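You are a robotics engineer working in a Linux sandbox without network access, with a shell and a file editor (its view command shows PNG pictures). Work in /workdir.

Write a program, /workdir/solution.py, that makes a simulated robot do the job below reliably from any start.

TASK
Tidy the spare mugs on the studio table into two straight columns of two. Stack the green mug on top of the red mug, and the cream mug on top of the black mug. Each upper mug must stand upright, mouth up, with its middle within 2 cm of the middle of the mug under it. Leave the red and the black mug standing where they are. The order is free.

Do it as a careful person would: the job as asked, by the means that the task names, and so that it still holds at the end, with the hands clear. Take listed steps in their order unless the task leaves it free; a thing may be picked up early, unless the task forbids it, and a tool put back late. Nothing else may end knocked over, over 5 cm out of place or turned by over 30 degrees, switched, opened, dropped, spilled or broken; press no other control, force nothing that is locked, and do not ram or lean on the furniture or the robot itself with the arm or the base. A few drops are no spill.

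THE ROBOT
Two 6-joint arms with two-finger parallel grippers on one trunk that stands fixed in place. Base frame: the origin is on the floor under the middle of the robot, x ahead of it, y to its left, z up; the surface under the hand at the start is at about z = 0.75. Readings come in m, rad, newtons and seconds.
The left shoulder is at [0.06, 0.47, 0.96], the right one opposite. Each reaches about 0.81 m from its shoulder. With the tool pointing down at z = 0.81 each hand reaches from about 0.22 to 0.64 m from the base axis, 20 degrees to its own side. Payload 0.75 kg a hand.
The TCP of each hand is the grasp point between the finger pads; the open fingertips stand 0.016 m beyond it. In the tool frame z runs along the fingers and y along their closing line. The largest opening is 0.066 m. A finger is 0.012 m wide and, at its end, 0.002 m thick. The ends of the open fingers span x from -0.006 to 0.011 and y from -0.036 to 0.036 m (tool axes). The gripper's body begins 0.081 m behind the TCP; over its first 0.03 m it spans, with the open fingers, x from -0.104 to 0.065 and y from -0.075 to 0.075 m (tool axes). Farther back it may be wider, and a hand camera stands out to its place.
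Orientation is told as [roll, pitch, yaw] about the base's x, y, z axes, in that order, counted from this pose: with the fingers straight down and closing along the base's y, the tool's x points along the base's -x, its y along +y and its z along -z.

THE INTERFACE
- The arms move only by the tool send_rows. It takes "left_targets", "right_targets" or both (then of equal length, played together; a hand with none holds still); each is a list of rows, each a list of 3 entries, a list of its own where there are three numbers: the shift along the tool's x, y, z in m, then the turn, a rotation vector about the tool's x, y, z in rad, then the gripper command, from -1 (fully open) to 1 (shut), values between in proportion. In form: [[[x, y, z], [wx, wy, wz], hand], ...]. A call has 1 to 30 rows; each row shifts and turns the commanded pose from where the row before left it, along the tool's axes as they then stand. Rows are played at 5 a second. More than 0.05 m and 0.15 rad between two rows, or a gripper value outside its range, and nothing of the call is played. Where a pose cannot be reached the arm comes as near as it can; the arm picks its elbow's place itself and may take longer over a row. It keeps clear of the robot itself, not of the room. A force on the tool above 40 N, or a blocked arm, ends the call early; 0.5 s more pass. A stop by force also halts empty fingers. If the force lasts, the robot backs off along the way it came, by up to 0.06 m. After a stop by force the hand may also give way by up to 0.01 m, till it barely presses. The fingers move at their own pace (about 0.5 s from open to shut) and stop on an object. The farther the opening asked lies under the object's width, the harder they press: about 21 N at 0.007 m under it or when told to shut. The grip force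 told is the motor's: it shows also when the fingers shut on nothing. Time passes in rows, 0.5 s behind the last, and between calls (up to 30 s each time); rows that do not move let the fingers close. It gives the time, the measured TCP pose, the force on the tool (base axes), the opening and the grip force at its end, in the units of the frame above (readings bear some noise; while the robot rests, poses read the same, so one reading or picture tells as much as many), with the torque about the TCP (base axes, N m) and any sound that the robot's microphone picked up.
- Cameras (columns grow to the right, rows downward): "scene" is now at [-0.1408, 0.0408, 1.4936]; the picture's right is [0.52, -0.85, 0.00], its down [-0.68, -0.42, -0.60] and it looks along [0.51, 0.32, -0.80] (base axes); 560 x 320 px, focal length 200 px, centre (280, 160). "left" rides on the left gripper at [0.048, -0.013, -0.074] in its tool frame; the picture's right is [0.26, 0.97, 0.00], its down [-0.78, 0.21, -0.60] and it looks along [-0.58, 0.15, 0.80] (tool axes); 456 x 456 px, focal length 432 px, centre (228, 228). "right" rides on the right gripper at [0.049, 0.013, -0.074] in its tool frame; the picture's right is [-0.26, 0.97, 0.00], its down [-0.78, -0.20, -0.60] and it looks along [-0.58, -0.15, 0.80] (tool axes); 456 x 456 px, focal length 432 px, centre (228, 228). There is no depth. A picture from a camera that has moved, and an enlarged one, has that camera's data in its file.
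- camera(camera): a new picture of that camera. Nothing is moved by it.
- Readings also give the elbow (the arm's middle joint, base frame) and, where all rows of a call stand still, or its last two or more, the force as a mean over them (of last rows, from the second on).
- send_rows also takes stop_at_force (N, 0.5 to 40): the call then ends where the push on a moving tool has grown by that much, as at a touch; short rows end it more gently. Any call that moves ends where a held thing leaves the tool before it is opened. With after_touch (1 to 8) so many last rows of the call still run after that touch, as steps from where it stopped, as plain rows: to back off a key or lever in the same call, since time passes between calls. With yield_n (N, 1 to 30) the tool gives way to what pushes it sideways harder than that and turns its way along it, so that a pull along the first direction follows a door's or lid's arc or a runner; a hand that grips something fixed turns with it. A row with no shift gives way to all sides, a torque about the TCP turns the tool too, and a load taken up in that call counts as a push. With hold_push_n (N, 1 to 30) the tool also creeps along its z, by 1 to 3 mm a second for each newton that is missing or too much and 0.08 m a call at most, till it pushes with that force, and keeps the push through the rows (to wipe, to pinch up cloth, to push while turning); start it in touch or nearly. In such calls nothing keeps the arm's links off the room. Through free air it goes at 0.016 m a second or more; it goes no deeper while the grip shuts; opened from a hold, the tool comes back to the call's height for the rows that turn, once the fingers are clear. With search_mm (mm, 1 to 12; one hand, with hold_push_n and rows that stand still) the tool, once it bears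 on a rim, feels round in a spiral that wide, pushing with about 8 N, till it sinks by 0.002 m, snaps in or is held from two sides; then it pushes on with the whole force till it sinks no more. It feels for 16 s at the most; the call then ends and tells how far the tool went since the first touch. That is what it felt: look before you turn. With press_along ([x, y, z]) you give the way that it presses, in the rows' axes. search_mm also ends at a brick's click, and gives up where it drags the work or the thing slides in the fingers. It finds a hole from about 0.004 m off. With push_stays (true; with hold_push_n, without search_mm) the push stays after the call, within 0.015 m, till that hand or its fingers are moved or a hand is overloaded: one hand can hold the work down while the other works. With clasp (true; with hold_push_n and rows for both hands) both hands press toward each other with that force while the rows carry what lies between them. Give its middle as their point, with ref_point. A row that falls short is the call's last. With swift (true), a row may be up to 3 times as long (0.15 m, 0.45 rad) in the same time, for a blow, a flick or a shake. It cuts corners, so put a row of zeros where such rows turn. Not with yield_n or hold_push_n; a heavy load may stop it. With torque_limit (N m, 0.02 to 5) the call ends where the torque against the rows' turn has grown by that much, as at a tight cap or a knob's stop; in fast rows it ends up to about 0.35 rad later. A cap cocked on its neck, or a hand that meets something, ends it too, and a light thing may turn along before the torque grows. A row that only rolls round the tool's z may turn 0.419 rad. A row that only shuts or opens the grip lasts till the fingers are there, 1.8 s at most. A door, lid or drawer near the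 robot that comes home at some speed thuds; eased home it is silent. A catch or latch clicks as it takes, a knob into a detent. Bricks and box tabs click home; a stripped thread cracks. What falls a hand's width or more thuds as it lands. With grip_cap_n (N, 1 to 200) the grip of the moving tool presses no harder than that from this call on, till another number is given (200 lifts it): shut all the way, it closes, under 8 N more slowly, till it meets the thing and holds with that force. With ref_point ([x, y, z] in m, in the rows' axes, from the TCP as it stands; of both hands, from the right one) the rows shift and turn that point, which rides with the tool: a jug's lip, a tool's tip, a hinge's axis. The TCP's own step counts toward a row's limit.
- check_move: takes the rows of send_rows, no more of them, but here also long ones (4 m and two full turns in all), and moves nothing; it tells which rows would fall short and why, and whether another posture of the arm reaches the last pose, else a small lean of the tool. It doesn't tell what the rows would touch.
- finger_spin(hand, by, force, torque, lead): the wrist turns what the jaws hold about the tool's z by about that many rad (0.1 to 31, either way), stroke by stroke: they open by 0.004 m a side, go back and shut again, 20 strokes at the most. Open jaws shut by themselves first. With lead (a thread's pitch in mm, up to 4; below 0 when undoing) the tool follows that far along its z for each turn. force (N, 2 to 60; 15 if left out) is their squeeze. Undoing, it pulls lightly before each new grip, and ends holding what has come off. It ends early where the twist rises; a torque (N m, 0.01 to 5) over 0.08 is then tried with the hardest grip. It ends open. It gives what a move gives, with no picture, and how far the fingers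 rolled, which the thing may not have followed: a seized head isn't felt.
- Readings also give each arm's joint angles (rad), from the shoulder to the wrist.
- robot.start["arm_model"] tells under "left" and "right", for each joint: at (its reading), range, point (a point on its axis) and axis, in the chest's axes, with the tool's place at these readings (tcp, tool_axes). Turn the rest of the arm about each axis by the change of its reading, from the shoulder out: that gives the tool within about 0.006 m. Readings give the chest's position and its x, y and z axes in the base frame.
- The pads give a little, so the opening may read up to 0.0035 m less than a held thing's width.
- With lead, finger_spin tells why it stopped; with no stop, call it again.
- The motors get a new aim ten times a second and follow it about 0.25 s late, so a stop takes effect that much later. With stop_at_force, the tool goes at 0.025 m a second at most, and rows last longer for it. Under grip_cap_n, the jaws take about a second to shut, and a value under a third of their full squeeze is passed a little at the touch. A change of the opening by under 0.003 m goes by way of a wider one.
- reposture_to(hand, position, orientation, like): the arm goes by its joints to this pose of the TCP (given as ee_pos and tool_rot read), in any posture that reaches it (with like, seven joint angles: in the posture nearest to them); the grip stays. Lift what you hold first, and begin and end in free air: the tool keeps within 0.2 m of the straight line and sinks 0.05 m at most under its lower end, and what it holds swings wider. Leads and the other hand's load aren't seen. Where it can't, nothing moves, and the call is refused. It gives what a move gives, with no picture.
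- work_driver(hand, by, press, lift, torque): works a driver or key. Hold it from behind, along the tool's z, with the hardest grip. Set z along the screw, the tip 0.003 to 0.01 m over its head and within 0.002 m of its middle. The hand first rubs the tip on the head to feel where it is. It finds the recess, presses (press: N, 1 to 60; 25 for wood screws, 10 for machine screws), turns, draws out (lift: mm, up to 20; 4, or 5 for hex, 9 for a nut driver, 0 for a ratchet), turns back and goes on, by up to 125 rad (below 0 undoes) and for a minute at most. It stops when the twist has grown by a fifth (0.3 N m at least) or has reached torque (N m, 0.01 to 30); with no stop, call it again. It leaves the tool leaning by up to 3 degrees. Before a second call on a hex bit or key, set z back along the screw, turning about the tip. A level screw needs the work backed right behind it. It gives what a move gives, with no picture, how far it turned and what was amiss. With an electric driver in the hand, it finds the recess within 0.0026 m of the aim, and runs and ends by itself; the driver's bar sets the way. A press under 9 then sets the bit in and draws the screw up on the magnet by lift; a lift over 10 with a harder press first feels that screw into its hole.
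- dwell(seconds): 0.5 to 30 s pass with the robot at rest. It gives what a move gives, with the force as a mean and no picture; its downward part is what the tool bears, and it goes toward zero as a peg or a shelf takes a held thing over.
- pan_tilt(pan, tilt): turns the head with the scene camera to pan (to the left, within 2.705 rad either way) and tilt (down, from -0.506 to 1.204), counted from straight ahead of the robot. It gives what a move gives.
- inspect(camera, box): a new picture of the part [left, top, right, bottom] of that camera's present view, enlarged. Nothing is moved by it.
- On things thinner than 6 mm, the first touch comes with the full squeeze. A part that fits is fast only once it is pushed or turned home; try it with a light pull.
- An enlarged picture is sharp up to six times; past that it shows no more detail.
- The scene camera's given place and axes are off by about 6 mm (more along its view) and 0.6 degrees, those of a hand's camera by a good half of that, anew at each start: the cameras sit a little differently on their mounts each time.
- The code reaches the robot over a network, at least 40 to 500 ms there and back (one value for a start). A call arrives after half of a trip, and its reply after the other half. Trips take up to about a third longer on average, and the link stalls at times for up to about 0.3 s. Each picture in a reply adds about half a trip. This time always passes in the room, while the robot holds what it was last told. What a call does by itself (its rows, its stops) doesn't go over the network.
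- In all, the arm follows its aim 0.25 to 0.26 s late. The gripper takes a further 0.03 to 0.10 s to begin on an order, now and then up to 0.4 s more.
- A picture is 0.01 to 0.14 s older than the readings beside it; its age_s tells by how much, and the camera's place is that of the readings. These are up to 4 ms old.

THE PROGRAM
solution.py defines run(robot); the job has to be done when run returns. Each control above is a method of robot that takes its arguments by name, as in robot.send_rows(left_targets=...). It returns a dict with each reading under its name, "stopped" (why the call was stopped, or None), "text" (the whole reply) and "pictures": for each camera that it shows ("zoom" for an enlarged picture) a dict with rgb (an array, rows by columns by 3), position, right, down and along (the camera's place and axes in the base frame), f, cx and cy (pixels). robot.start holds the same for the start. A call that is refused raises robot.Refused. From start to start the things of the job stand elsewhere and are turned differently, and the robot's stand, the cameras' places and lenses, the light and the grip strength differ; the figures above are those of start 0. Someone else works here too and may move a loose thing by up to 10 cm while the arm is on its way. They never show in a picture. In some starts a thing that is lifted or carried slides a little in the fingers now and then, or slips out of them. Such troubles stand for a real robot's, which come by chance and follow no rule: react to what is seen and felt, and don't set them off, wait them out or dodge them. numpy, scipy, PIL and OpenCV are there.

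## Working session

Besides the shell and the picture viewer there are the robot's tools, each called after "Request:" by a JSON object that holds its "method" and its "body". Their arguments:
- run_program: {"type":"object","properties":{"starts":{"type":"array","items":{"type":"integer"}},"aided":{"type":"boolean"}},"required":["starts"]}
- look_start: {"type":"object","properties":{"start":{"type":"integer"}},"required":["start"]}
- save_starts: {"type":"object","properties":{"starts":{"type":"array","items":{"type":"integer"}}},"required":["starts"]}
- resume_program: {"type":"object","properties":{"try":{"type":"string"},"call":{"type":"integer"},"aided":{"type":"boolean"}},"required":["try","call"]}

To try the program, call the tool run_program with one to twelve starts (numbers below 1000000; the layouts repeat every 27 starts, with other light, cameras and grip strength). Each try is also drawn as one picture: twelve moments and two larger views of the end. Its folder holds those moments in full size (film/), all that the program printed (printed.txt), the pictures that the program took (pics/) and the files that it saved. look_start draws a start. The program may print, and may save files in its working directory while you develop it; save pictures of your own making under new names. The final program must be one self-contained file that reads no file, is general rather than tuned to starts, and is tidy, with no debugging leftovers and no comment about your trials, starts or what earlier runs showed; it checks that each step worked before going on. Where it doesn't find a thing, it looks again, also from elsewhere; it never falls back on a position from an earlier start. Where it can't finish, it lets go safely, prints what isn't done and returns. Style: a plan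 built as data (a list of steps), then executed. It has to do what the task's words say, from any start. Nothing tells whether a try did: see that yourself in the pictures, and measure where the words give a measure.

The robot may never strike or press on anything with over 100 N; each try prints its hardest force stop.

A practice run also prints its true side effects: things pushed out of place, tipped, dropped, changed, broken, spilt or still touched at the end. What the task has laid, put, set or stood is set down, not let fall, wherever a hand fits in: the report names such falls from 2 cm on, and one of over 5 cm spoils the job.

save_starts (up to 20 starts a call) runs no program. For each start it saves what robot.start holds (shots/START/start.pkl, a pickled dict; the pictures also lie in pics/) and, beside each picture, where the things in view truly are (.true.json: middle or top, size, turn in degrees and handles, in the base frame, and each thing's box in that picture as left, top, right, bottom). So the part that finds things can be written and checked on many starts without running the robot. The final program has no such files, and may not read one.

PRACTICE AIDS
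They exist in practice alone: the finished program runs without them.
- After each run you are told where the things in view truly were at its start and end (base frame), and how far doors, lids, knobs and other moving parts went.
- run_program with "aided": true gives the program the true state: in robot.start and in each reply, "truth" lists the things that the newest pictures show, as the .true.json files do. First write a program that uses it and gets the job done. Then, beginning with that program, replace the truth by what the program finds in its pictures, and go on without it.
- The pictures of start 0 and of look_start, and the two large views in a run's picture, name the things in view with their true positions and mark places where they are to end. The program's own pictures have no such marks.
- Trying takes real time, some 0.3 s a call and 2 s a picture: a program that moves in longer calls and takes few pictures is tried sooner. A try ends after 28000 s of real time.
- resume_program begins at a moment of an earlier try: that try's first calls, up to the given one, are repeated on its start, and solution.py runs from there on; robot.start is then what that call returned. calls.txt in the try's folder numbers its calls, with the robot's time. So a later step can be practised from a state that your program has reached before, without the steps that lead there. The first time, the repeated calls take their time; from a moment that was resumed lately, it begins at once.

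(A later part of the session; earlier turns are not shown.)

```bash
cd /workdir && sed -n 420,780p solution.py
```

```text
        self.spin, self.shift = np.eye(3), np.zeros(3)
        self.refresh()

    def refresh(self):
        self.picture = self.robot.camera(camera=self.name)["pictures"][self.name]

    @property
    def wide(self):
        return View(self.picture, (), self.spin, self.shift)

    def look(self, point, half_height, blockers=()):
        """An enlarged view that reaches half_height above and below the point."""
        wide = self.wide
        half = wide.size / 2 * np.clip(2 * half_height * wide.scale(point) / wide.size[1], 1 / 6, 1)
        centre = np.clip(wide.pixels(point), half, wide.size - half)
        reply = self.robot.inspect(camera=self.name, box=np.r_[centre - half, centre + half].tolist())
        return View(reply["pictures"]["zoom"], blockers, self.spin, self.shift)

    def correct(self, spin, old, new):
        """Turns what the camera sees by spin about the point old, and takes that point to new."""
        eye = self.wide.eye
        self.spin, self.shift = spin @ self.spin, self.shift + new + spin @ (eye - old) - eye


# ---------------------------------------------------------------- choosing a grasp

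def over(value, start, end):
    """A cost that is 0 up to start, 1 at end, and grows steeply beyond."""
    return np.maximum(0, (value - start) / (end - start)) ** 2


def wrist(hand, p, R):
    """The wrist's place, counted from the shoulder."""
    return p - HAND_LENGTH * R[..., 2] - SHOULDER[hand]


def heading(hand, p, R):
    place = wrist(hand, p, R)
    return np.arctan2(place[..., 1], place[..., 0])


def forearm(hand, p, R):
    """The forearm's direction, with the elbow up."""
    place = wrist(hand, p, R)
    reach = norm(place)[..., None]
    slope = np.arcsin(place[..., 2:] / reach) - np.arccos(np.minimum(reach / (2 * LINK), 1))
    return flat(heading(hand, p, R)) * np.cos(slope) + UP * np.sin(slope)


def wrist_roll(hand, p, R):
    hinge = np.cross(forearm(hand, p, R), R[..., 2])
    return np.arctan2(-dot(hinge, R[..., 0]), dot(hinge, R[..., 1]))


def strain(hand, p, R):
    """The cost of a pose near the end of the arm's reach or of its wrist's range."""
    reach, along = norm(wrist(hand, p, R)), forearm(hand, p, R)
    droop = dot(np.cross(along, R[..., 2]), flat(heading(hand, p, R) + np.pi / 2))
    return (over(reach, 0.54, 0.58) + over(reach, 0.585, 0.59) + over(reach, 0.24, 0.2) + over(droop, 0.2, 0)
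            + over(np.arccos(dot(along, R[..., 2])), 1.9, 2.05) + over(abs(wrist_roll(hand, p, R)), 2.5, 2.7))


def hand_points(p, R):
    """Corners of the open fingers and points of the gripper's body, for many poses."""
    fingers = [(x * wide, y * (OPENING / 2 + thick), z) for x in (-1, 1) for y in (-1, 1)
               for z, wide, thick in ((0.016, 0.010, 0.003), (-0.02, 0.016, 0.02), (-0.06, 0.03, 0.035))]
    body = lattice(np.linspace(-0.104, 0.065, 6), np.linspace(-0.075, 0.075, 5), [-0.081])
    return p[:, None] + np.einsum("nij,kj->nki", R, np.r_[fingers, body, [(0.06, 0.0, -0.06)]])


def room(points, mugs):
    """How near each set of points comes to the robot's deck or the mugs."""
    gaps = [np.maximum(points[..., 0] - DECK_X, points[..., 2] - DECK_Z), *(mug.gap(points) for mug in mugs)]
    return np.min(gaps, (0, 2))


def crowding(points, mugs):
    gap = room(points, mugs)
    return over(gap, 0.035, 0.015) + over(gap, 0.012, 0.008)


def trespass(points, far):
    """The cost of points that lie low beyond the mugs, where other things stand."""
    return over(np.minimum(points[..., 0] - far - RADIUS, TABLE_Z + 0.17 - points[..., 2]).max(1), 0, 0.025)


def viewing_place(top, R):
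    """Where the tool stands for its camera to see the whole mouth of a mug."""
    return top - R @ VIEWED_RIM


@dataclass
class Grasp:
    """A hand on a mug: the tool's pose in the mug's frame, and the angle between the handles in the stack."""
    hand: str
    point: np.ndarray
    axes: np.ndarray
    twist: float = 0.0
    cost: float = 0.0

    def on(self, mug):
        return mug.foot + mug.frame @ self.point, mug.frame @ self.axes


def choose_grasp(upper, lower, others, eye, tried):
    """The grasp that costs least in reach, room, the head camera's view and the handles' alignment."""
    spot, side, lean, twist = np.radians(
        lattice(np.arange(60, 301, 10), [-90, 90], np.arange(-20, 21, 5), np.arange(-40, 41, 10))).T
    point = flat(spot) * (RADIUS - WALL / 2) + UP * (HEIGHT - GRIP_DEPTH)
    axes = yawed(spot + side) @ TOOL_DOWN @ turn(np.multiply.outer(lean, [0, 1, 0]))
    spin = yawed(lower.yaw + twist)
    pick = upper.foot + point @ upper.frame.T, upper.frame @ axes
    place = lower.seat + np.einsum("nij,nj->ni", spin, point), spin @ axes
    at_pick = hand_points(*pick)
    edges, *_ = outline(upper.colour, lower.seat + UP * 0.015, UP, eye, 12)
    hidden = Hand(place[0] + UP * 0.015, place[1]).hides(edges, eye)
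    handle = lower.seat + HANDLE_PATH[:, :1] * spin[:, None, :, 0] + HANDLE_PATH[:, 1:] * UP
    cost = (crowding(at_pick, [lower, *others]) + trespass(at_pick, upper.foot[0])
            + crowding(hand_points(*place), others) + crowding(handle + 0.005 * UP, others)
            + over(hidden[:, 12:].mean(1), 0, 0.25)
            + over(abs(lean), 0, np.radians(20)) + 3 * abs(lean) + over(abs(twist), 0, np.radians(30))
            + over(abs(wrap(spot)), np.radians(90), np.radians(45)))
    lift = lower.top[2] + CLEARANCE - upper.foot[2]
    grasps = []
    for hand in SHOULDER:
        rolls = wrist_roll(hand, *pick), wrist_roll(hand, *place)
        total = (cost + np.maximum(strain(hand, pick[0] + UP * lift, pick[1]),
                                   strain(hand, viewing_place(upper.top, pick[1]), pick[1]))
                 + strain(hand, place[0] + UP * CLEARANCE, place[1]) + 0.03 * (abs(rolls[0]) + abs(rolls[1] - rolls[0]))
                 + 0.4 * sum(norm(point - grasp.point) < 0.015 for grasp in tried if grasp.hand == hand))
        best = np.argmin(total)
        grasps.append(Grasp(hand, point[best], axes[best], twist[best], total[best]))
    return min(grasps, key=lambda grasp: grasp.cost)


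def choose_righting(mug, others, far, reluctance):
    """A pinch that can stand a fallen mug up, and the shift and the turn on the table that it needs first."""
    steps = np.linspace(-0.08, 0.08, 5)
    moves = lattice(steps, steps, [0.0], np.radians(np.arange(-180, 181, 15)))
    shift, swing = moves[:, :3], moves[:, 3]
    middle, spin = mug.middle + shift, yawed(swing)
    path = np.stack([middle, middle - shift / 2], 1)
    effort = np.any(moves, 1) * (reluctance + 0.4 * abs(swing) + 2.5 * (abs(swing) > LONGEST_SWING) + 10 * norm(shift)
                                 + over(room(path, others), 0.1, 0.075))
    crest, upright = np.arctan2(mug.frame[2, 1], mug.frame[2, 0]), tipping(mug.axis, UP)
    options = []
    for hand in SHOULDER:
        for side in (-1, 1):
            spot = crest + side * np.radians(65)
            point = flat(spot + side * 0.25) * (RADIUS - WALL) + UP * (HEIGHT - 0.01)
            axes = yawed(spot - side * np.pi / 2) @ TOOL_DOWN @ turn([0, np.radians(40), 0])
            grasp = Grasp(hand, point, axes)
            p, R = grasp.on(mug)
            poses = [(middle + spin @ reach, spin @ way) for reach, way in (
                (p - mug.middle, R), (p - mug.middle + 0.058 * mug.axis, R), (upright @ (p - mug.middle), upright @ R))]
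            points = np.concatenate([hand_points(*pose) for pose in poses], 1)
            cost = (effort + crowding(points, others) + trespass(points, far) + trespass(middle[:, None], far - 0.03)
                    + over(abs(points[..., 1]).max(1), 0.52, 0.56) + sum(strain(hand, *pose) for pose in poses)
                    + over(abs(wrap(spot)), np.radians(70), np.radians(35)))
            best = np.argmin(cost)
            options.append((replace(grasp, cost=cost[best]), shift[best], swing[best]))
    return min(options, key=lambda option: option[0].cost)


def choose_straddle(mug, shift, swing):
    """The hand and the pose in which the open fingertips can ride on a fallen mug through a shift and a turn."""
    p, bearing = mug.middle + UP * STRADDLE, np.arctan2(mug.axis[1], mug.axis[0])
    grasps = []
    for hand in SHOULDER:
        for R in yawed(bearing + np.array([0, np.pi])) @ TOOL_DOWN:
            cost = (strain(hand, p, R) + strain(hand, p + shift, R) + norm(wrist(hand, p, R))
                    + over(abs(wrist_roll(hand, p, R) + swing), 1, 2.5))
            grasps.append(Grasp(hand, mug.frame.T @ (p - mug.foot), mug.frame.T @ R, cost=cost))
    return min(grasps, key=lambda grasp: grasp.cost)


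def side_post(hand, target, blockers, busy):
    """A pose from which this hand's camera sees the target mug from the side, away from the busy places."""
    lens, sight = LENS[hand]
    edges, *_ = outline(target.colour, np.array([target.foot, target.seat + UP * HOVER]), UP, SHOULDER[hand], 12)
    posts = []
    for bearing, rise, distance in lattice(np.radians(np.arange(40, 141, 10)), np.radians([30, 36, 42]), [0.4, 0.5]):
        bearing *= np.sign(SHOULDER[hand][1])
        outward = flat(bearing) * np.cos(rise) + UP * np.sin(rise)
        eye, R = target.top + distance * outward, yawed(bearing + np.pi) @ TOOL_DOWN
        R = tipping(R @ sight, -outward) @ R
        p = eye - R @ lens
        hidden = np.any([blocker.hides(edges.reshape(-1, 3), eye) for blocker in blockers], 0).mean()
        cost = (strain(hand, p, R) + over(hidden, 0, 0.3) + over(abs(np.cos(bearing)), 0, 0.9) + 0.5 * rise + distance
                + over(p[2], TRAVEL_Z + 0.01, TRAVEL_Z) + over(p[0], 0.42, 0.45) + over(p[0], 0.22, 0.16)
                + over(norm((np.array(busy) - p)[:, :2]).min(), 0.3, 0.26))
        posts.append((cost, p, R))
    return min(posts, key=lambda post: post[0])[1:]


# ---------------------------------------------------------------- moving

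class Arm:
    """One arm: the pose that it was told (aim) and the pose that it reads."""

    def __init__(self, robot, hand):
        self.robot, self.hand, self.grip = robot, hand, -1.0
        self.read(robot.start)
        self.aim = self.pose

    def read(self, reply):
        self.pose = (np.array(reply[f"{self.hand}_ee_pos"]),
                     Rotation.from_euler("xyz", reply[f"{self.hand}_tool_rot"]).as_matrix() @ TOOL_DOWN)
        self.width, self.upthrust = reply[f"{self.hand}_gripper_width"], reply[f"{self.hand}_wrist_force"][2]

    @property
    def lag(self):
        return self.pose[0] - self.aim[0]

    def rows(self, start, end, step, spin):
        """Eased rows along a straight line, with the wrist rolling the way that stays within its range."""
        (p0, R0), (p1, R1) = start, end
        swing = (wrist_roll(self.hand, *end) - wrist_roll(self.hand, *start)
                 + wrap(heading(self.hand, *end) - heading(self.hand, *start)))
        rest = Rotation.from_matrix(R0.T @ yawed(-swing) @ R1).as_rotvec()
        speeds = np.ones(1 + int(max(norm(p1 - p0) / step, (abs(swing) + norm(rest)) / spin)))
        if len(speeds) > 2:
            speeds = np.r_[1 / 3, 2 / 3, speeds[1:], 2 / 3, 1 / 3]
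        shares = np.r_[0, np.cumsum(speeds)] / speeds.sum()
        axes = [yawed(swing * share) @ R0 @ turn(rest * share) for share in shares]
        return [[(a.T @ (p1 - p0) * share).tolist(), Rotation.from_matrix(a.T @ b).as_rotvec().tolist(), self.grip]
                for a, b, share in zip(axes, axes[1:], np.diff(shares))]

    def move(self, p, R=None, step=0.035, **options):
        """Moves the aim to a pose, or as near as the arm reaches; tells whether nothing stopped it."""
        R = self.aim[1] if R is None else R
        place = wrist(self.hand, p, R)
        beyond = max(0, norm(place[:2]) - np.sqrt(REACH ** 2 - place[2] ** 2))
        end = p - beyond * flat(heading(self.hand, p, R)), R
        rows = self.rows(self.aim, end, step, 0.11)
        for first in range(0, len(rows), 30):
            reply = self.robot.send_rows(**{f"{self.hand}_targets": rows[first:first + 30]}, **options)
            self.read(reply)
            if reply["stopped"] or "out of reach" in reply["text"]:
                self.aim = self.pose
                return False
        self.aim = end
        return True

    def shift(self, offset, step=0.01, **options):
        return self.move(self.aim[0] + offset, step=step, **options)

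    def come_down_to(self, p, R):
        """Arrives from above, always the same way, so that the joints' friction leaves the same lag each time."""
        bearing = heading(self.hand, p, R)
        return (self.move(p + 0.04 * UP - 0.005 * flat(bearing) + 0.006 * flat(bearing + np.pi / 2), R, step=0.02)
                and self.move(p, R, step=0.012))

    def set_fingers(self, opening):
        self.grip = 1 - 2 * opening / FULL_OPENING
        self.move(self.aim[0])

    def park(self, place):
        place = np.array(place) * [1, np.sign(SHOULDER[self.hand][1]), 1]
        if norm(self.aim[0] - place) > 0.001:
            for R in (self.aim[1], plumb(self.aim[1])):
                if self.pose[0][2] < TRAVEL_Z - 0.02:
                    self.move(np.r_[self.aim[0][:2], TRAVEL_Z], R, step=0.025)
            self.grip = -1.0
            self.move(place, TOOL_DOWN)


# ---------------------------------------------------------------- the job

class Job:
    """The steps of stacking one mug on another. Mugs are kept as the head camera sees them."""

    def __init__(self, robot):
        self.robot = robot
        self.arms = {hand: Arm(robot, hand) for hand in SHOULDER}
        self.head, self.facing, self.levelled = Camera(robot, "scene"), None, False
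        self.mugs, self.missing = {}, set()
        self.homes = {}             # where each mug was last seen on the table
        self.far = None             # how far out the mugs stand; beyond them lie other things
        self.grasps = {upper: [] for upper, _ in STACKS}
        self.mouths_tried = []      # where a hand has reached for the mouth of a fallen mug
        self.arm = self.grasp = None
        self.offset = np.zeros(3)   # from a place in the head camera's view to the same in the arm's readings
        self.play = np.eye(3)       # how the hand's camera sees the room turned, through the wrist's play
        self.hold = None            # the held mug as last seen, with the arm's pose at that time
        self.side = None            # the free hand's camera, once it is matched to the head's
        self.goal = None            # the pose from which the held mug is set down
        self.drift = np.zeros(3)    # how far it strays sideways as it is set down

    def others(self, *colours):
        return [mug for colour, mug in self.mugs.items() if colour not in colours]

    # -- finding the mugs

    def guesses(self, colour):
        """Where a mug may be: where it was, on the mug that it belongs on, or anywhere on the table."""
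        if colour in self.mugs:
            yield self.mugs[colour]
        if dict(STACKS).get(colour) in self.mugs:
            yield Mug(colour, self.mugs[dict(STACKS)[colour]].seat, UP)
        table = self.head.look(np.r_[np.mean(TABLE_AREA, 1), TABLE_Z], 0.38)
        yield from table.places_on_table(colour, [UP], HEIGHT / 2, 0.008)
        if self.levelled and colour in dict(STACKS):
            yield from table.places_on_table(colour, flat(np.arange(16) * np.pi / 8), RADIUS, 0.012)

    def locate(self, colour):
        for guess in self.guesses(colour):
            view = self.head.look(guess.middle, 0.09, self.others(colour))
            if guess.lying:
                mug = find([view], guess, 0.02, LYING, support=0.48)
            elif guess.on_table:
                mug = find([view], guess, 0.02, STANDING if self.levelled else (0.02, 0.02, 0.03))
            else:
                mug = (find([view], guess, 0.02, LOOSE, lean=0.15) or find([view], guess, 0.03, LOOSE, lean=0.35))
            if mug:
                self.mugs[colour] = view.with_handle(mug)
                self.missing.remove(colour)
                return

    def level_head(self):
        """Corrects the head camera so that the mugs stand upright on the table."""
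        eye, mugs = self.head.wide.eye, self.others()
        spin = tipping(unit(np.median([mug.axis for mug in mugs], 0)), UP)
        new = eye + UP * (TABLE_Z - np.median([mug.moved(spin, eye, eye).foot[2] for mug in mugs]))
        self.head.correct(spin, eye, new)
        for mug in mugs:
            sight = spin @ (mug.middle - eye)
            middle = new + sight * (TABLE_Z + HEIGHT / 2 - new[2]) / sight[2]
            self.mugs[mug.colour] = replace(mug, foot=middle - UP * HEIGHT / 2, axis=UP)
        self.levelled, self.far = True, max(mug.foot[0] for mug in mugs)

    def survey(self):
        """Finds the mugs with the hands out of the way, and looks from elsewhere for any that is missing."""
        self.missing = {colour for stack in STACKS for colour in stack}
        for pan, tilt, place in OUTLOOKS:
            for arm in self.arms.values():
                arm.park(place)
            if self.facing != (pan, tilt):
                self.robot.pan_tilt(pan=pan, tilt=tilt)
                self.facing = pan, tilt
                self.head.refresh()
            for upper, lower in STACKS:
                if upper in self.missing:
                    self.locate(upper)
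                if upper not in self.missing and not self.mugs[upper].on_table and lower in self.mugs:
                    self.missing.discard(lower)
                elif lower in self.missing:
                    self.locate(lower)
            if not self.missing:
                break
        if not self.levelled and len(self.mugs) > 1:
            self.level_head()
        self.homes.update({colour: mug for colour, mug in self.mugs.items() if mug.on_table})

    def has_fallen(self, colour):
        return colour not in self.missing and self.mugs[colour].lying

    def is_stacked(self, upper, lower):
        if self.missing & {upper, lower}:
            return False
        mug, base = self.mugs[upper], self.mugs[lower]
```

```bash
cd /workdir && sed -n 780,1090p solution.py
```

```text
        mug, base = self.mugs[upper], self.mugs[lower]
        return norm(mug.foot - base.seat) < 0.012 and mug.tilt < 5

    # -- the held mug

    @property
    def held(self):
        """Where the held mug is, going by the arm's move since it was last seen."""
        mug, (p0, R0) = self.hold
        p, R = self.arm.pose
        return mug.moved(R @ R0.T, p0 - self.offset, p - self.offset)

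    @property
    def hand(self):
        return Hand(self.arm.pose[0] - self.offset, self.arm.pose[1])

    def check_hold(self):
        if not 0.002 < self.arm.width < 0.015:
            self.hold = None
            raise Setback("the fingers do not hold the mug's wall")

    def watch(self, upper, lower):
        """Measures the held mug, from two sides if the free hand's camera is set up."""
        self.check_hold()
        guess, base = self.held, self.mugs[lower]
        blockers = [self.hand, replace(base, foot=base.foot + UP * 0.006), *self.others(upper, lower)]
        views = [camera.look(guess.middle, 0.095, blockers) for camera in (self.head, self.side) if camera]
        mug = find(views, guess, 0.005, (0.01, 0.01, 0.1), support=0.75)
        for some_views, lean in ((views, 0.15), (views[:1], 0.15), (views[:1], 0.35)):
            mug = mug or find(some_views, guess, 0.035, LOOSE, lean)
        if not mug:
            raise Setback(f"the held {upper} mug cannot be made out")
        self.hold = mug, self.arm.pose
        return mug

    def aim_for(self, goal, lag):
        """The aim that brings the held mug to the goal if the arm lags by so much."""
        mug = self.held
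        spin = goal.frame @ mug.frame.T
        return goal.foot + self.offset + spin @ (self.hand.p - mug.foot) - lag, spin @ self.arm.aim[1]

    def goal_at(self, foot, yaw=None):
        """The held mug upright at a place, or tipped a little toward the shoulder if the arm barely reaches.

        Tipped, it stands out a little, so that its low edge lands on the rim and not in the mouth.
        """
        upright = replace(self.held, foot=foot, axis=UP, yaw=self.held.yaw if yaw is None else yaw)
        place = wrist(self.arm.hand, *self.aim_for(upright, np.zeros(3)))
        tip = np.clip((norm(place) - EASY_REACH) / (HAND_LENGTH + HEIGHT - GRIP_DEPTH), 0, np.radians(6))
        pivot = foot - 0.025 * UP
        return upright.moved(turn(tip * unit(np.cross(place, UP))), pivot, pivot + UP * FOOT_RADIUS * tip)

    def bring(self, foot, yaw=None):
        """Carries the held mug roughly to a place, making up for any sag."""
        for step in (0.02, 0.012, 0.008, 0.008):
            arrived = self.arm.move(*self.aim_for(self.goal_at(foot, yaw), self.arm.lag), step=step)
            self.check_hold()
            if arrived and self.held.foot[2] > foot[2] - 0.008:
                return
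        raise Setback("the arm is held up")

    def over_all(self, end):
        """The place over the end at which the held mug clears every mug on its straight way there."""
        start = self.held
        way = np.linspace(start.foot, end, 20)
        tops = [mug.top[2] for mug in self.others(start.colour) if norm((way - mug.foot)[:, :2]).min() < 0.118]
        return np.r_[end[:2], max([TABLE_Z + HEIGHT, *tops]) + CLEARANCE]

    def raise_for(self, end):
        self.bring(np.r_[self.held.foot[:2], self.over_all(end)[2]])

    def touch_down(self, height, **options):
        """Lowers the held mug until the arm's lag or its force shows that something bears it."""
        arm, lag, upthrust = self.arm, self.arm.lag[2], self.arm.upthrust
        free = arm.shift(UP * (height + 0.002 - self.held.lowest), step=0.004, **options)
        for _ in range(10):
            give = 0.0012 if self.held.lowest < height + 0.002 else 0.004
            if not free or arm.lag[2] > lag + give or arm.upthrust > upthrust + 12:
                break
            free = arm.shift(-0.0015 * UP)

    def put_down(self):
        """Stands the held mug on the table below it."""
        goal = self.goal_at(np.r_[self.held.middle[:2], TABLE_Z + HOVER])
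        if self.arm.come_down_to(*self.aim_for(goal, DESCENT_LAG)):
            self.touch_down(TABLE_Z, stop_at_force=20)

    def open_hand(self):
        self.hold = None
        self.arm.set_fingers(OPENING)
        self.arm.shift(-0.07 * self.arm.aim[1][:, 2], step=0.015)

    # -- the steps of stacking

    def prepare(self, upper, lower):
        """Chooses the grasp, and sets the free hand where its camera looks at the lower mug from the side."""
        for colour in (upper, lower):
            if colour in self.missing or self.mugs[colour].lying:
                raise Setback(f"no standing {colour} mug is in sight")
        mug, base, others = self.mugs[upper], self.mugs[lower], self.others(upper, lower)
        self.grasp = choose_grasp(mug, base, others, self.head.wide.eye, self.grasps[upper])
        self.grasps[upper].append(self.grasp)
        self.arm, self.side, self.drift = self.arms[self.grasp.hand], None, np.zeros(3)
        holder = Hand(*self.grasp.on(Mug(upper, base.seat + UP * HOVER, UP, base.yaw + self.grasp.twist)))
        free = self.arms[OTHER[self.grasp.hand]]
        free.move(*side_post(free.hand, base, [holder, *others], [mug.foot, base.foot]))

    def approach(self, upper, _):
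        """Brings the hand over the mug and measures with its camera where the mug stands for this arm."""
        mug, arm = self.mugs[upper], self.arm
        _, R = self.grasp.on(mug)
        if mug.lying:
            R = plumb(R)
        place = viewing_place(mug.middle + UP * HEIGHT / 2, R)
        arm.move(np.r_[place[:2], max(place[2], TRAVEL_Z)], R)
        arm.move(place, R)
        seen = find([Camera(self.robot, arm.hand).wide], mug, 0.04, (0.03, 0.02, 0.08), support=0.45)
        if not seen:
            raise Setback(f"the {upper} mug is not where it was")
        self.play = tipping(mug.axis, seen.axis)
        self.offset = seen.moved(self.play.T, arm.pose[0], arm.pose[0]).top - mug.top

    def sight_rim(self, mug):
        """Checks with the hand's camera that the rim is still at the fingers, and refines its place."""
        tcp = self.arm.pose[0]
        expected = mug.moved(self.play, tcp - self.offset, tcp)
        steps, sway = (4, (0.006, 0.006, 0.05)) if mug.lying else (2, (0.005, 0.003, 0.02))
        views, shifts = [Camera(self.robot, self.arm.hand).wide], 0.007 * np.arange(-steps, steps + 1)
        fits = [refine(views, replace(expected, foot=expected.foot + shift), sway)
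                for shift in lattice(shifts, shifts, [0.0]) @ mug.frame.T]
        seen, support = max(fits, key=lambda fit: fit[1] - 5 * norm(fit[0].top - expected.top))
        if support < 0.3:
            raise Setback(f"the {mug.colour} mug is no longer at the fingers")
        self.offset += self.play.T @ (seen.top - expected.top)

    def grip(self, upper, _):
        """Lowers the fingers round the wall and shuts them."""
        mug, arm = self.mugs[upper], self.arm
        p, R = self.grasp.on(mug)
        guard = {} if mug.lying else {"stop_at_force": 20}
        arm.grip = 1 - 2 * OPENING / FULL_OPENING
        arm.move(p + self.offset + mug.axis * 0.058, R, step=0.015)
        for _ in range(4):
            self.sight_rim(mug)
            miss = p + self.offset - arm.pose[0]
            if norm(miss) < 0.012:
                arm.shift(miss)
                arm.set_fingers(0)
                self.hold = mug, arm.pose
                return self.check_hold()
            arm.shift(miss + mug.axis * 0.004, **guard)
        raise Setback("the fingers do not get round the wall")

    def lift(self, _, lower):
        self.raise_for(self.mugs[lower].foot)

    def carry(self, upper, lower):
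        """Carries the mug to just short of the lower one and sees how it hangs in the fingers."""
        base = self.mugs[lower]
        above = self.over_all(base.foot)
        back = (self.held.foot - above) * [1, 1, 0]
        short = above + unit(back) * min(norm(back), STANDOFF)
        self.bring(short, base.yaw + self.grasp.twist)
        mug = self.watch(upper, lower)
        if mug.lowest < above[2] - 0.015:
            self.bring(short)

    def sight_seat(self, upper, lower):
        """Finds the lower mug again, and matches the free hand's camera to the head's by it."""
        base, blockers = self.mugs[lower], [self.held, self.hand, *self.others(upper, lower)]
        base = find([self.head.look(base.middle, 0.09, blockers)], base, 0.015, STANDING)
        if not base:
            raise Setback(f"the {lower} mug is not where it was")
        self.mugs[lower] = base
        side = Camera(self.robot, OTHER[self.arm.hand])
        for half_height, spread, sway in ((0.15, 0.045, (0.03, 0.03, 0.1)), (0.085, 0.005, (0.01, 0.01, 0.03))):
            seen = find([side.look(base.middle, half_height, blockers)], base, spread, sway)
            if not seen:
                return
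            side.correct(tipping(seen.axis, UP), seen.top, base.top)
        if norm(side.shift) < 0.04:
            self.side = side

    def line_up(self, upper, lower):
        """Brings the mug just over its seat, coming down anew until it is seen to be there."""
        arm, seat, lags = self.arm, self.mugs[lower].seat, []
        self.bring(self.over_all(seat))
        for slack in (1, 1, 1, 1.2, 1.4, 1.6, 1.9, 2.2, 2.6, 3):
            goal = self.goal = self.goal_at(seat + UP * HOVER + TOWARD_HANDLE * flat(self.held.yaw) - self.drift)
            if arm.come_down_to(*self.aim_for(goal, np.mean(lags[-2:] or [DESCENT_LAG], 0))):
                lags.append(arm.lag)
            mug = self.watch(upper, lower)
            miss = mug.foot - goal.foot
            if norm(miss[:2]) < 0.001 * slack and abs(miss[2]) < 0.005 and norm(mug.axis - goal.axis) < 0.02 * slack:
                return
        raise Setback(f"the {upper} mug cannot be lined up")

    def set_down(self, upper, lower):
        """Lowers the mug into its seat, and lifts it off for another go if it is not seen to sit there."""
        for slack in (1, 1.3, 1.8, 2.5):
            if slack > 1:
                for step in (self.lift, self.sight_seat, self.line_up):
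                    step(upper, lower)
            start, height = self.held, self.mugs[lower].seat[2]
            self.touch_down(height)
            mug = self.watch(upper, lower)
            miss, lean = norm((mug.foot - self.goal.foot - self.drift)[:2]), norm(mug.axis - self.goal.axis)
            if miss < 0.0016 * slack and lean < 0.035 * slack and abs(mug.lowest - height) < 0.0035:
                return
            self.drift = np.clip(0.7 * (mug.foot - start.foot), -0.0015, 0.0015) * [1, 1, 0]
        raise Setback(f"the {upper} mug does not sit in its seat")

    def release(self, upper, _):
        self.mugs[upper] = self.held
        self.open_hand()

    def verify(self, upper, lower):
        self.survey()
        if not self.is_stacked(upper, lower):
            raise Setback(f"the {upper} mug does not stand straight on the {lower} one")

    # -- the steps of standing a fallen mug up

    def drag(self, mug, shift, swing):
        """Presses the open fingertips lightly on the fallen mug, and shifts and turns it with them."""
        arm, (p, R) = self.arm, self.grasp.on(mug)
        arm.move(p + self.offset + UP * 0.03, R, step=0.015)
        arm.move(p + self.offset + UP * 0.008 - arm.lag, step=0.008)
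        lag, upthrust = arm.lag[2], arm.upthrust
        for _ in range(12):
            if not arm.shift(-0.002 * UP) or arm.lag[2] > lag + 0.005 or arm.upthrust > upthrust + 7:
                break
        arm.shift(shift, step=0.008)
        arm.move(arm.aim[0], yawed(swing) @ R)
        arm.shift(UP * 0.07, step=0.015)

    def turn_round(self, upper, lower):
        """Turns a fallen mug on the table until a hand can get at its mouth, and in another way than last time."""
        self.side = None
        for reluctance in (1.5, 3, 6, 20):
            if not self.has_fallen(upper):
                raise Setback(f"the {upper} mug does not lie where it did")
            mug = self.mugs[upper]
            tried = any(norm(mug.top - mouth) < 0.01 for mouth in self.mouths_tried)
            self.grasp, shift, swing = choose_righting(mug, self.others(upper), self.far, -20 if tried else reluctance)
            self.arm = self.arms[self.grasp.hand]
            if not swing and not shift.any():
                self.mouths_tried.append(mug.top)
                return
            swing = np.clip(swing, -LONGEST_SWING, LONGEST_SWING) + TURN_LOSS * np.sign(swing)
            self.grasp = choose_straddle(mug, shift, swing)
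            self.arm = self.arms[self.grasp.hand]
            self.approach(upper, lower)
            self.drag(mug, shift, swing)
            self.survey()
        raise Setback(f"the mouth of the fallen {upper} mug is out of reach")

    def stand_up(self, upper, lower):
        """Lifts the fallen mug, turns it upright, sees how it hangs, and sets it on the table."""
        self.arm.shift(UP * 0.05)
        self.bring(np.r_[self.held.middle[:2], TABLE_Z + 2 * HOVER])
        self.watch(upper, lower)
        self.put_down()
        self.check_hold()

    def look_again(self, *_):
        self.survey()

    # -- after a setback

    def let_go(self):
        """Sets a held mug back on the table, and opens the hand."""
        if self.hold:
            home = self.homes[self.held.colour]
            with suppress(Setback):
                self.raise_for(home.middle)
                self.bring(self.over_all(home.middle), home.yaw)
        if self.hold:
            self.put_down()
        if self.arm and self.arm.grip > -1:
            self.open_hand()


RIGHTING = [Job.turn_round, Job.approach, Job.grip, Job.stand_up, Job.release, Job.look_again]
STACKING = [Job.prepare, Job.approach, Job.grip, Job.lift, Job.carry, Job.sight_seat, Job.line_up, Job.set_down,
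            Job.release, Job.verify]


def make_plan(job, tries):
    """The steps for the stacks that are still to be built, the least tried one first."""
    stacks = [stack for stack in STACKS if not job.is_stacked(*stack) and tries[stack] < ATTEMPTS]
    return [(step, stack) for stack in sorted(stacks, key=tries.get)
            for step in (RIGHTING + STACKING if job.has_fallen(stack[0]) else STACKING)]


def run(robot):
    job, tries = Job(robot), dict.fromkeys(STACKS, 0)
    job.survey()
    while plan := make_plan(job, tries):
        try:
            for step, stack in plan:
                tries[stack] += step in (RIGHTING[0], STACKING[0])
                step(job, *stack)
        except (Setback, robot.Refused) as setback:
            print(f"Setback: {setback}.")
            job.let_go()
            job.survey()
    for upper, lower in STACKS:
        print(f"{upper} on {lower}: {'done' if job.is_stacked(upper, lower) else 'NOT done'}")
```

```bash
cd /workdir && python3 -c "
from PIL import Image
ims=[Image.open(f'runs/035_start2003/pics/{n}_zoom.png').convert('RGB') for n in (116,155,195,231,267)]
print([i.size for i in ims])
W=420
ims=[i.resize((W,int(i.size[1]*W/i.size[0]))) for i in ims]
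H=max(i.size[1] for i in ims)
o=Image.new('RGB',(W*3,H*2))
for k,i in enumerate(ims): o.paste(i,((k%3)*W,(k//3)*H))
o.save('/tmp/m2003.png')
"
```

```text
[(560, 320), (560, 320), (560, 320), (560, 320), (560, 320)]
```

View /tmp/m2003.png

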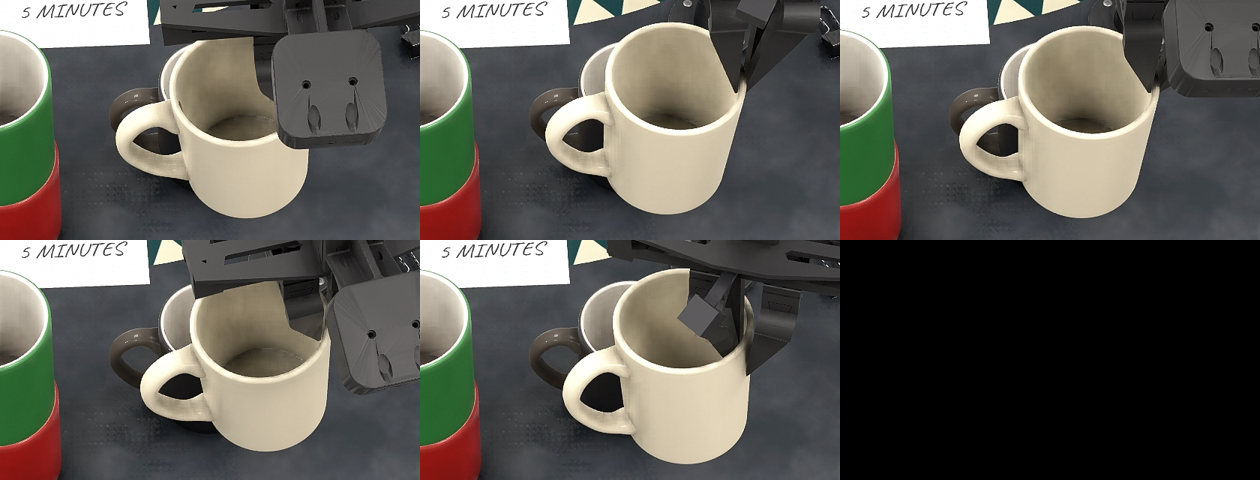

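```bash
cd /workdir/dev && cat devtrace.py && cat stub.py && cat resume.py && cat brief.sh && cat lib.py | head -60; ls ../runs/035_start2003; ls ../runs | wc -l
```

```text
"""Dev wrapper: logs every call and traces the steps against the truth."""
import sys; sys.path.insert(0,'/workdir/dev')
import numpy as np, lib, main, traceback
from main import *
def mm(v): return '['+' '.join('%6.1f'%x for x in np.asarray(v)*1000)+']'
class Truth:
    def __init__(s): s.T=None
    def update(s,r,prefer=None):
        ms=lib.mugs(r); COL=['green','red','cream','black']
        if s.T is None:
            if len(ms)==4: s.T=dict(zip(COL,ms))
            return
        left=list(ms); new={}
        for c in COL:
            for t in left:
                if np.linalg.norm(np.array(t['centre'])-s.T[c]['centre'])<0.004: new[c]=t; left.remove(t); break
        for t in left:
            cs=[c for c in COL if c not in new]
            if not cs: continue
            c=min(cs,key=lambda c:np.linalg.norm(np.array(t['centre'])-s.T[c]['centre'])-(0.08 if c==prefer else 0)); new[c]=t
        s.T.update(new)
    def rel(s,u,l):
        if s.T is None: return ''
        return 'T mid'+mm(lib.axis(s.T[u])-lib.axis(s.T[l])-UP*0.0915)+' tilt %d'%s.T[u]['tilt']
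def run(robot,patch=None):
    out=open('out.txt','w',buffering=1); P=lambda *a:print(*a,file=out); tr=Truth(); cur=[None,None]
    class L(lib.Log):
        def __getattr__(s,k):
            f=lib.Log.__getattr__(s,k)
            def g(**kw):
                r=f(**kw); tr.update(r,cur[0])
                if k=='send_rows' and (r['stopped'] or 'out of reach' in r['text']): P('      STOP',r['stopped'],'reach' if 'out of reach' in r['text'] else '')
                if 'clock' in r: s.clock=r['clock']
                if k=='send_rows': s.last=r
                return r
            return g
    rb=L(robot); rb.clock=0
    main.print=lambda *a:(P('>>',*a),print(*a))
    if patch: patch()
    def wrapstep(f):
        def g(job,*a):
            cur[:]=a; rb.note(f.__name__,*a); P('==',f.__name__,*a,'t=%.0f'%rb.clock); f(job,*a)
            if f.__name__=='prepare':
                gr=job.grasp; P('   %s cost %.1f spot %.0f lean %.0f twist %.0f'%(gr.hand,gr.cost,np.degrees(np.arctan2(gr.point[1],gr.point[0])),np.degrees(np.arcsin(gr.axes[2,0])),np.degrees(gr.twist)))
            if f.__name__=='approach': P('   offset',mm(job.offset),'skew',np.degrees(job.play[:2,2]).round(1))
            if f.__name__=='sight_seat': P('   side',job.side and (job.side.wide.eye.round(2),mm(job.side.shift),np.degrees(Rotation.from_matrix(job.side.spin).as_rotvec()).round(1)),np.round(q[0],2))
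            if f.__name__ in('release','grip','lift','stand_up'): P('   w %.4f'%job.arm.width,tr.rel(*a))
        return g
    main.STACKING[:]=[wrapstep(f) for f in main.STACKING]; main.RIGHTING[:]=[wrapstep(f) for f in main.RIGHTING]
    fr=main.choose_righting
    def sright(m,*a):
        r=fr(m,*a); P('   lies',m.middle.round(3),'dir %.0f'%np.degrees(np.arctan2(m.axis[1],m.axis[0])),'handle',m.frame[:,0].round(1),'->',r[0].hand,'cost %.1f'%r[0].cost,r[1][:2],'%.0f'%np.degrees(r[2])); return r
    main.choose_righting=sright
    def after(cls,name,show):
        f=getattr(cls,name)
        def g(s,*a,**k):
            r=None
            try: r=f(s,*a,**k); return r
            finally: show(s,r,*a)
        setattr(cls,name,g)
    q=[None]; sights=[]
    f0=main.find; f1=main.refine; fits=[]
    def srefine(v,m,sw):
        r=f1(v,m,sw); fits.append(r); return r
    main.refine=srefine
    def sfind(views,g,*a,**k):
        del fits[:]; r=f0(views,g,*a,**k); q[0]=max(((sh,views[0].likeness(m.colour,m.foot[None],m.axis,0.003)[0]) for m,sh in fits),key=lambda x:x[0]**2*x[1])
        rb.note('fit',g.colour,r,q[0],[dict(eye=v.eye,axes=v.axes,f=v.f,centre=v.centre,size=v.size,rgb=v.rgb.astype(np.uint8),blockers=v.blockers) for v in views],g,a,k)
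        if not r: P('      nofit',g.colour,np.round(q[0],2))
        return r
    main.find=sfind
    def swatch(s,r,u,l):
        if r: b=s.mugs[l]; P('   see foot',mm(r.foot-b.seat),'ax',np.degrees(r.axis[:2]).round(1),'q%.2f'%q[0][0],'mid',mm(r.middle-b.foot-UP*(0.0915+0.0475)),tr.rel(u,l),'lag',mm(s.arm.pose[0]-s.arm.aim[0]),'F',np.round(rb.last[s.arm.hand+'_wrist_force']),'r%.3f'%norm(wrist(s.arm.hand,*s.arm.pose)))
    after(Job,'watch',swatch)
    f2=Job.sight_rim
    def srim(s,m):
        del fits[:]; o=s.offset.copy()
        try: f2(s,m)
        finally: P('   confirm %.2f'%max(f[1] for f in fits),mm(s.offset-o))
    Job.sight_rim=srim
    def ssurvey(s,r,*a):
        for u,l in STACKS:
            if s.missing&{u,l}: P('   MISSING',s.missing)
            else: m=s.mugs[u]; P('   survey',u,mm(m.foot-s.mugs[l].seat),'tilt %.1f'%m.tilt,'yaws %.0f %.0f'%(np.degrees(wrap(m.yaw)),np.degrees(wrap(s.mugs[l].yaw))),tr.rel(u,l),*([tr.T[u]['yaw'],tr.T[l]['yaw']] if tr.T else []))
    after(Job,'survey',ssurvey)
    try: main.run(rb)
    except Exception: traceback.print_exc(file=out); raise
import sys; sys.path.insert(0,'/workdir/dev')
from devtrace import run
"""Dev: goes on from a moment of a logged run, with what its first survey found."""
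import sys; sys.path.insert(0,'/workdir/dev')
import numpy as np, main, devtrace, lib
from main import *
class Replay:
    def __init__(s,name):
        L=[e for e in lib.load('/workdir/runs/'+name) if e[0]!='note']; s.start=L[0][2]; s.L=iter(L[1:])
    def __getattr__(s,k):
        def f(**kw):
            e=next(s.L); assert e[0]==k,(e[0],k); return e[2]
        return f
def first(name):
    old=Job(Replay(name)); old.survey(); return old
def run(robot):
    old=first(open('/workdir/dev/which.txt').read().strip())
    def patch():
        f=Job.__init__
        def g(job,rb):
            f(job,rb); job.head.spin,job.head.shift,job.levelled,job.far=old.head.spin,old.head.shift,True,old.far
            job.mugs,job.homes=old.mugs,old.homes
        Job.__init__=g
    devtrace.run(robot,patch)
python3 /workdir/dev/brief.py $1 | sed 's/ | nofit [a-z]* \[0\.[67][0-9]* *0\.[0-9]* *\]//g; s/ | nofit [a-z]* \[0\.[0-3][0-9]* *0\.[01]*[0-9]* *\]//g; s/ cost / c/; s/T mid//; s/>> Setback: //' | cut -c1-300
import numpy as np, pickle
from scipy.spatial.transform import Rotation as Rot
R0=np.diag([-1.,1,-1])
np.set_printoptions(precision=4,suppress=True,linewidth=200)
def pose(r,h): return np.array(r[h+'_ee_pos']), Rot.from_euler('xyz',r[h+'_tool_rot']).as_matrix()@R0
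def E(e): return Rot.from_euler('xyz',e).as_matrix()@R0
def rows(p0,Ra,p1,Rb,g,step=0.03):
    rv=Rot.from_matrix(Ra.T@Rb).as_rotvec()
    n=int(max(1,np.ceil(np.linalg.norm(p1-p0)/step),np.ceil(np.linalg.norm(rv)/0.12)))
    out=[]
    for i in range(n):
        Ri=Ra@Rot.from_rotvec(rv*i/n).as_matrix()
        out.append([(Ri.T@(p1-p0)/n).tolist(),(rv/n).tolist(),g])
    return out
class Log:
    def __init__(s,robot):
        s.r=robot; s.start=robot.start; s.Refused=robot.Refused; s.n=0
        s.f=open('log.pkl','wb'); pickle.dump(('start',{},robot.start),s.f)
    def note(s,*a): pickle.dump(('note',a,{}),s.f); s.f.flush()
    def __getattr__(s,k):
        def f(**kw):
            r=getattr(s.r,k)(**kw); pickle.dump((k,kw,r),s.f); s.f.flush(); return r
        return f
def load(d):
    f=open(d+'/log.pkl','rb'); o=[]
    while True:
        try: o.append(pickle.load(f))
        except EOFError: return o
def axis(t):
    a=np.radians(t['yaw']); return np.array(t['centre'])-0.0188*np.array([np.cos(a),np.sin(a),0])
def mugs(r): return [t for t in r.get('truth',[]) if t['name']=='mug' and t['centre'][1]<0.62]
def near(r,p): return min(mugs(r),key=lambda t:np.linalg.norm(axis(t)-p))
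def proj(c,P):
    d=np.asarray(P)-c['position']; z=d@c['along']
    return np.stack([c['cx']+c['f']*(d@c['right'])/z,c['cy']+c['f']*(d@c['down'])/z],-1)
def zoom(robot,c,P,k=6):
    u,v=proj(c,P); w,h=280/k,160/k
    u=np.clip(u,w,560-w);v=np.clip(v,h,320-h)
    return robot.inspect(camera='scene',box=[float(u-w),float(v-h),float(u+w),float(v+h)])
class Arm:
    def __init__(s,robot,h):
        s.r=robot;s.h=h;s.p,s.R=pose(robot.start,h);s.g=-1
    def go(s,p=None,R=None,g=None,step=0.03,**kw):
        p=s.p if p is None else np.array(p,float);R=s.R if R is None else R
        if g is not None:s.g=g
        rr=rows(s.p,s.R,p,R,s.g,step)
        for i in range(0,len(rr),30):
            r=s.r.send_rows(**{s.h+'_targets':rr[i:i+30]},**kw)
        s.p,s.R=p,R; h=s.h
        print('go',p,'->',r[h+'_ee_pos'],r[h+'_tool_rot'],'F',r[h+'_wrist_force'],'w',r[h+'_gripper_width'],r[h+'_grip_force'],r['stopped'],r['clock'])
        return r
calls.txt
film
film.png
pics
printed.txt
solution.py
112
```

```bash
cd /workdir && cat runs/035_start2003/calls.txt | sed -n 60,135p | cut -c1-200; ls runs/*/log.pkl | wc -l; ls runs/*/log.pkl | tr '\n' ' '
```

```text
60 86.2 s send_rows
61 86.3 s camera
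62 88.9 s send_rows
63 89.0 s camera
64 92.7 s send_rows
65 92.8 s camera
66 94.2 s send_rows
67 95.2 s send_rows
68 98.2 s send_rows
69 99.3 s send_rows
70 101.5 s send_rows
71 107.1 s send_rows
72 108.0 s send_rows
73 111.7 s send_rows
74 111.8 s inspect
75 112.4 s inspect
76 112.7 s inspect
77 113.5 s inspect
78 114.1 s inspect
79 114.4 s inspect
80 120.5 s send_rows
81 124.2 s send_rows
82 126.0 s send_rows
83 126.1 s camera
84 128.7 s send_rows
85 128.8 s camera
86 132.3 s send_rows
87 132.4 s camera
88 133.9 s send_rows
89 135.0 s send_rows
90 137.6 s send_rows
91 139.4 s send_rows
92 146.0 s send_rows
93 147.5 s send_rows
94 147.6 s inspect
95 148.4 s inspect
96 149.6 s send_rows
97 156.2 s send_rows
98 157.6 s send_rows
99 160.0 s send_rows
100 162.1 s send_rows
101 164.1 s send_rows
102 165.1 s send_rows
103 167.3 s send_rows
104 172.9 s send_rows
105 175.4 s send_rows
106 179.2 s send_rows
107 179.3 s inspect
108 179.8 s inspect
109 180.1 s inspect
110 186.2 s send_rows
111 192.8 s send_rows
112 194.0 s send_rows
113 195.9 s send_rows
114 196.0 s camera
115 198.6 s send_rows
116 198.7 s camera
117 202.1 s send_rows
118 202.2 s camera
119 203.7 s send_rows
120 204.9 s send_rows
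121 207.5 s send_rows
122 209.3 s send_rows
123 216.0 s send_rows
124 216.8 s send_rows
125 216.9 s inspect
126 218.7 s send_rows
127 218.8 s inspect
128 219.9 s send_rows
129 226.5 s send_rows
130 227.3 s send_rows
131 229.7 s send_rows
132 231.8 s send_rows
133 233.6 s send_rows
134 234.4 s send_rows
135 235.2 s send_rows
88
runs/005_start0/log.pkl runs/006_start0/log.pkl runs/006_start3/log.pkl runs/007_start21/log.pkl runs/007_start24/log.pkl runs/007_start7/log.pkl runs/008_start1/log.pkl runs/008_start13/log.pkl runs/008_start14/log.pkl runs/008_start18/log.pkl runs/008_start19/log.pkl runs/008_start20/log.pkl runs/008_start22/log.pkl runs/008_start23/log.pkl runs/008_start4/log.pkl runs/008_start5/log.pkl runs/008_start6/log.pkl runs/008_start8/log.pkl runs/009_start0/log.pkl runs/009_start1/log.pkl runs/009_start2/log.pkl runs/010_start0/log.pkl runs/010_start1/log.pkl runs/010_start2/log.pkl runs/011_start0/log.pkl runs/011_start1/log.pkl runs/011_start2/log.pkl runs/012_start13/log.pkl runs/012_start14/log.pkl runs/012_start22/log.pkl runs/012_start24/log.pkl runs/012_start7/log.pkl runs/012_start8/log.pkl runs/013_start14/log.pkl runs/013_start16/log.pkl runs/013_start22/log.pkl runs/013_start24/log.pkl runs/013_start4/log.pkl runs/014_start34/log.pkl runs/014_start4/log.pkl runs/014_start41/log.pkl runs/014_start51/log.pkl runs/015_start10/log.pkl runs/015_start3/log.pkl runs/015_start34/log.pkl runs/015_start41/log.pkl runs/015_start5/log.pkl runs/015_start9/log.pkl runs/017_start1010/log.pkl runs/017_start1016/log.pkl runs/017_start1017/log.pkl runs/017_start1020/log.pkl runs/018_start101/log.pkl runs/018_start102/log.pkl runs/018_start103/log.pkl runs/018_start104/log.pkl runs/018_start105/log.pkl runs/018_start106/log.pkl runs/018_start107/log.pkl runs/018_start108/log.pkl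 runs/018_start109/log.pkl runs/018_start110/log.pkl runs/018_start111/log.pkl runs/018_start112/log.pkl runs/019_start107/log.pkl runs/019_start108/log.pkl runs/019_start110/log.pkl runs/019_start112/log.pkl runs/020_start107/log.pkl runs/020_start108/log.pkl runs/020_start110/log.pkl runs/020_start112/log.pkl runs/021_start112/log.pkl runs/022_start201/log.pkl runs/022_start202/log.pkl runs/022_start203/log.pkl runs/023_start112/log.pkl runs/024_start107/log.pkl runs/025_start108/log.pkl runs/026_start110/log.pkl runs/027_start108/log.pkl runs/028_start34/log.pkl runs/029_start34/log.pkl runs/030_start34/log.pkl runs/031_start34/log.pkl runs/032_start110/log.pkl runs/033_start34/log.pkl runs/034_start112/log.pkl 
```

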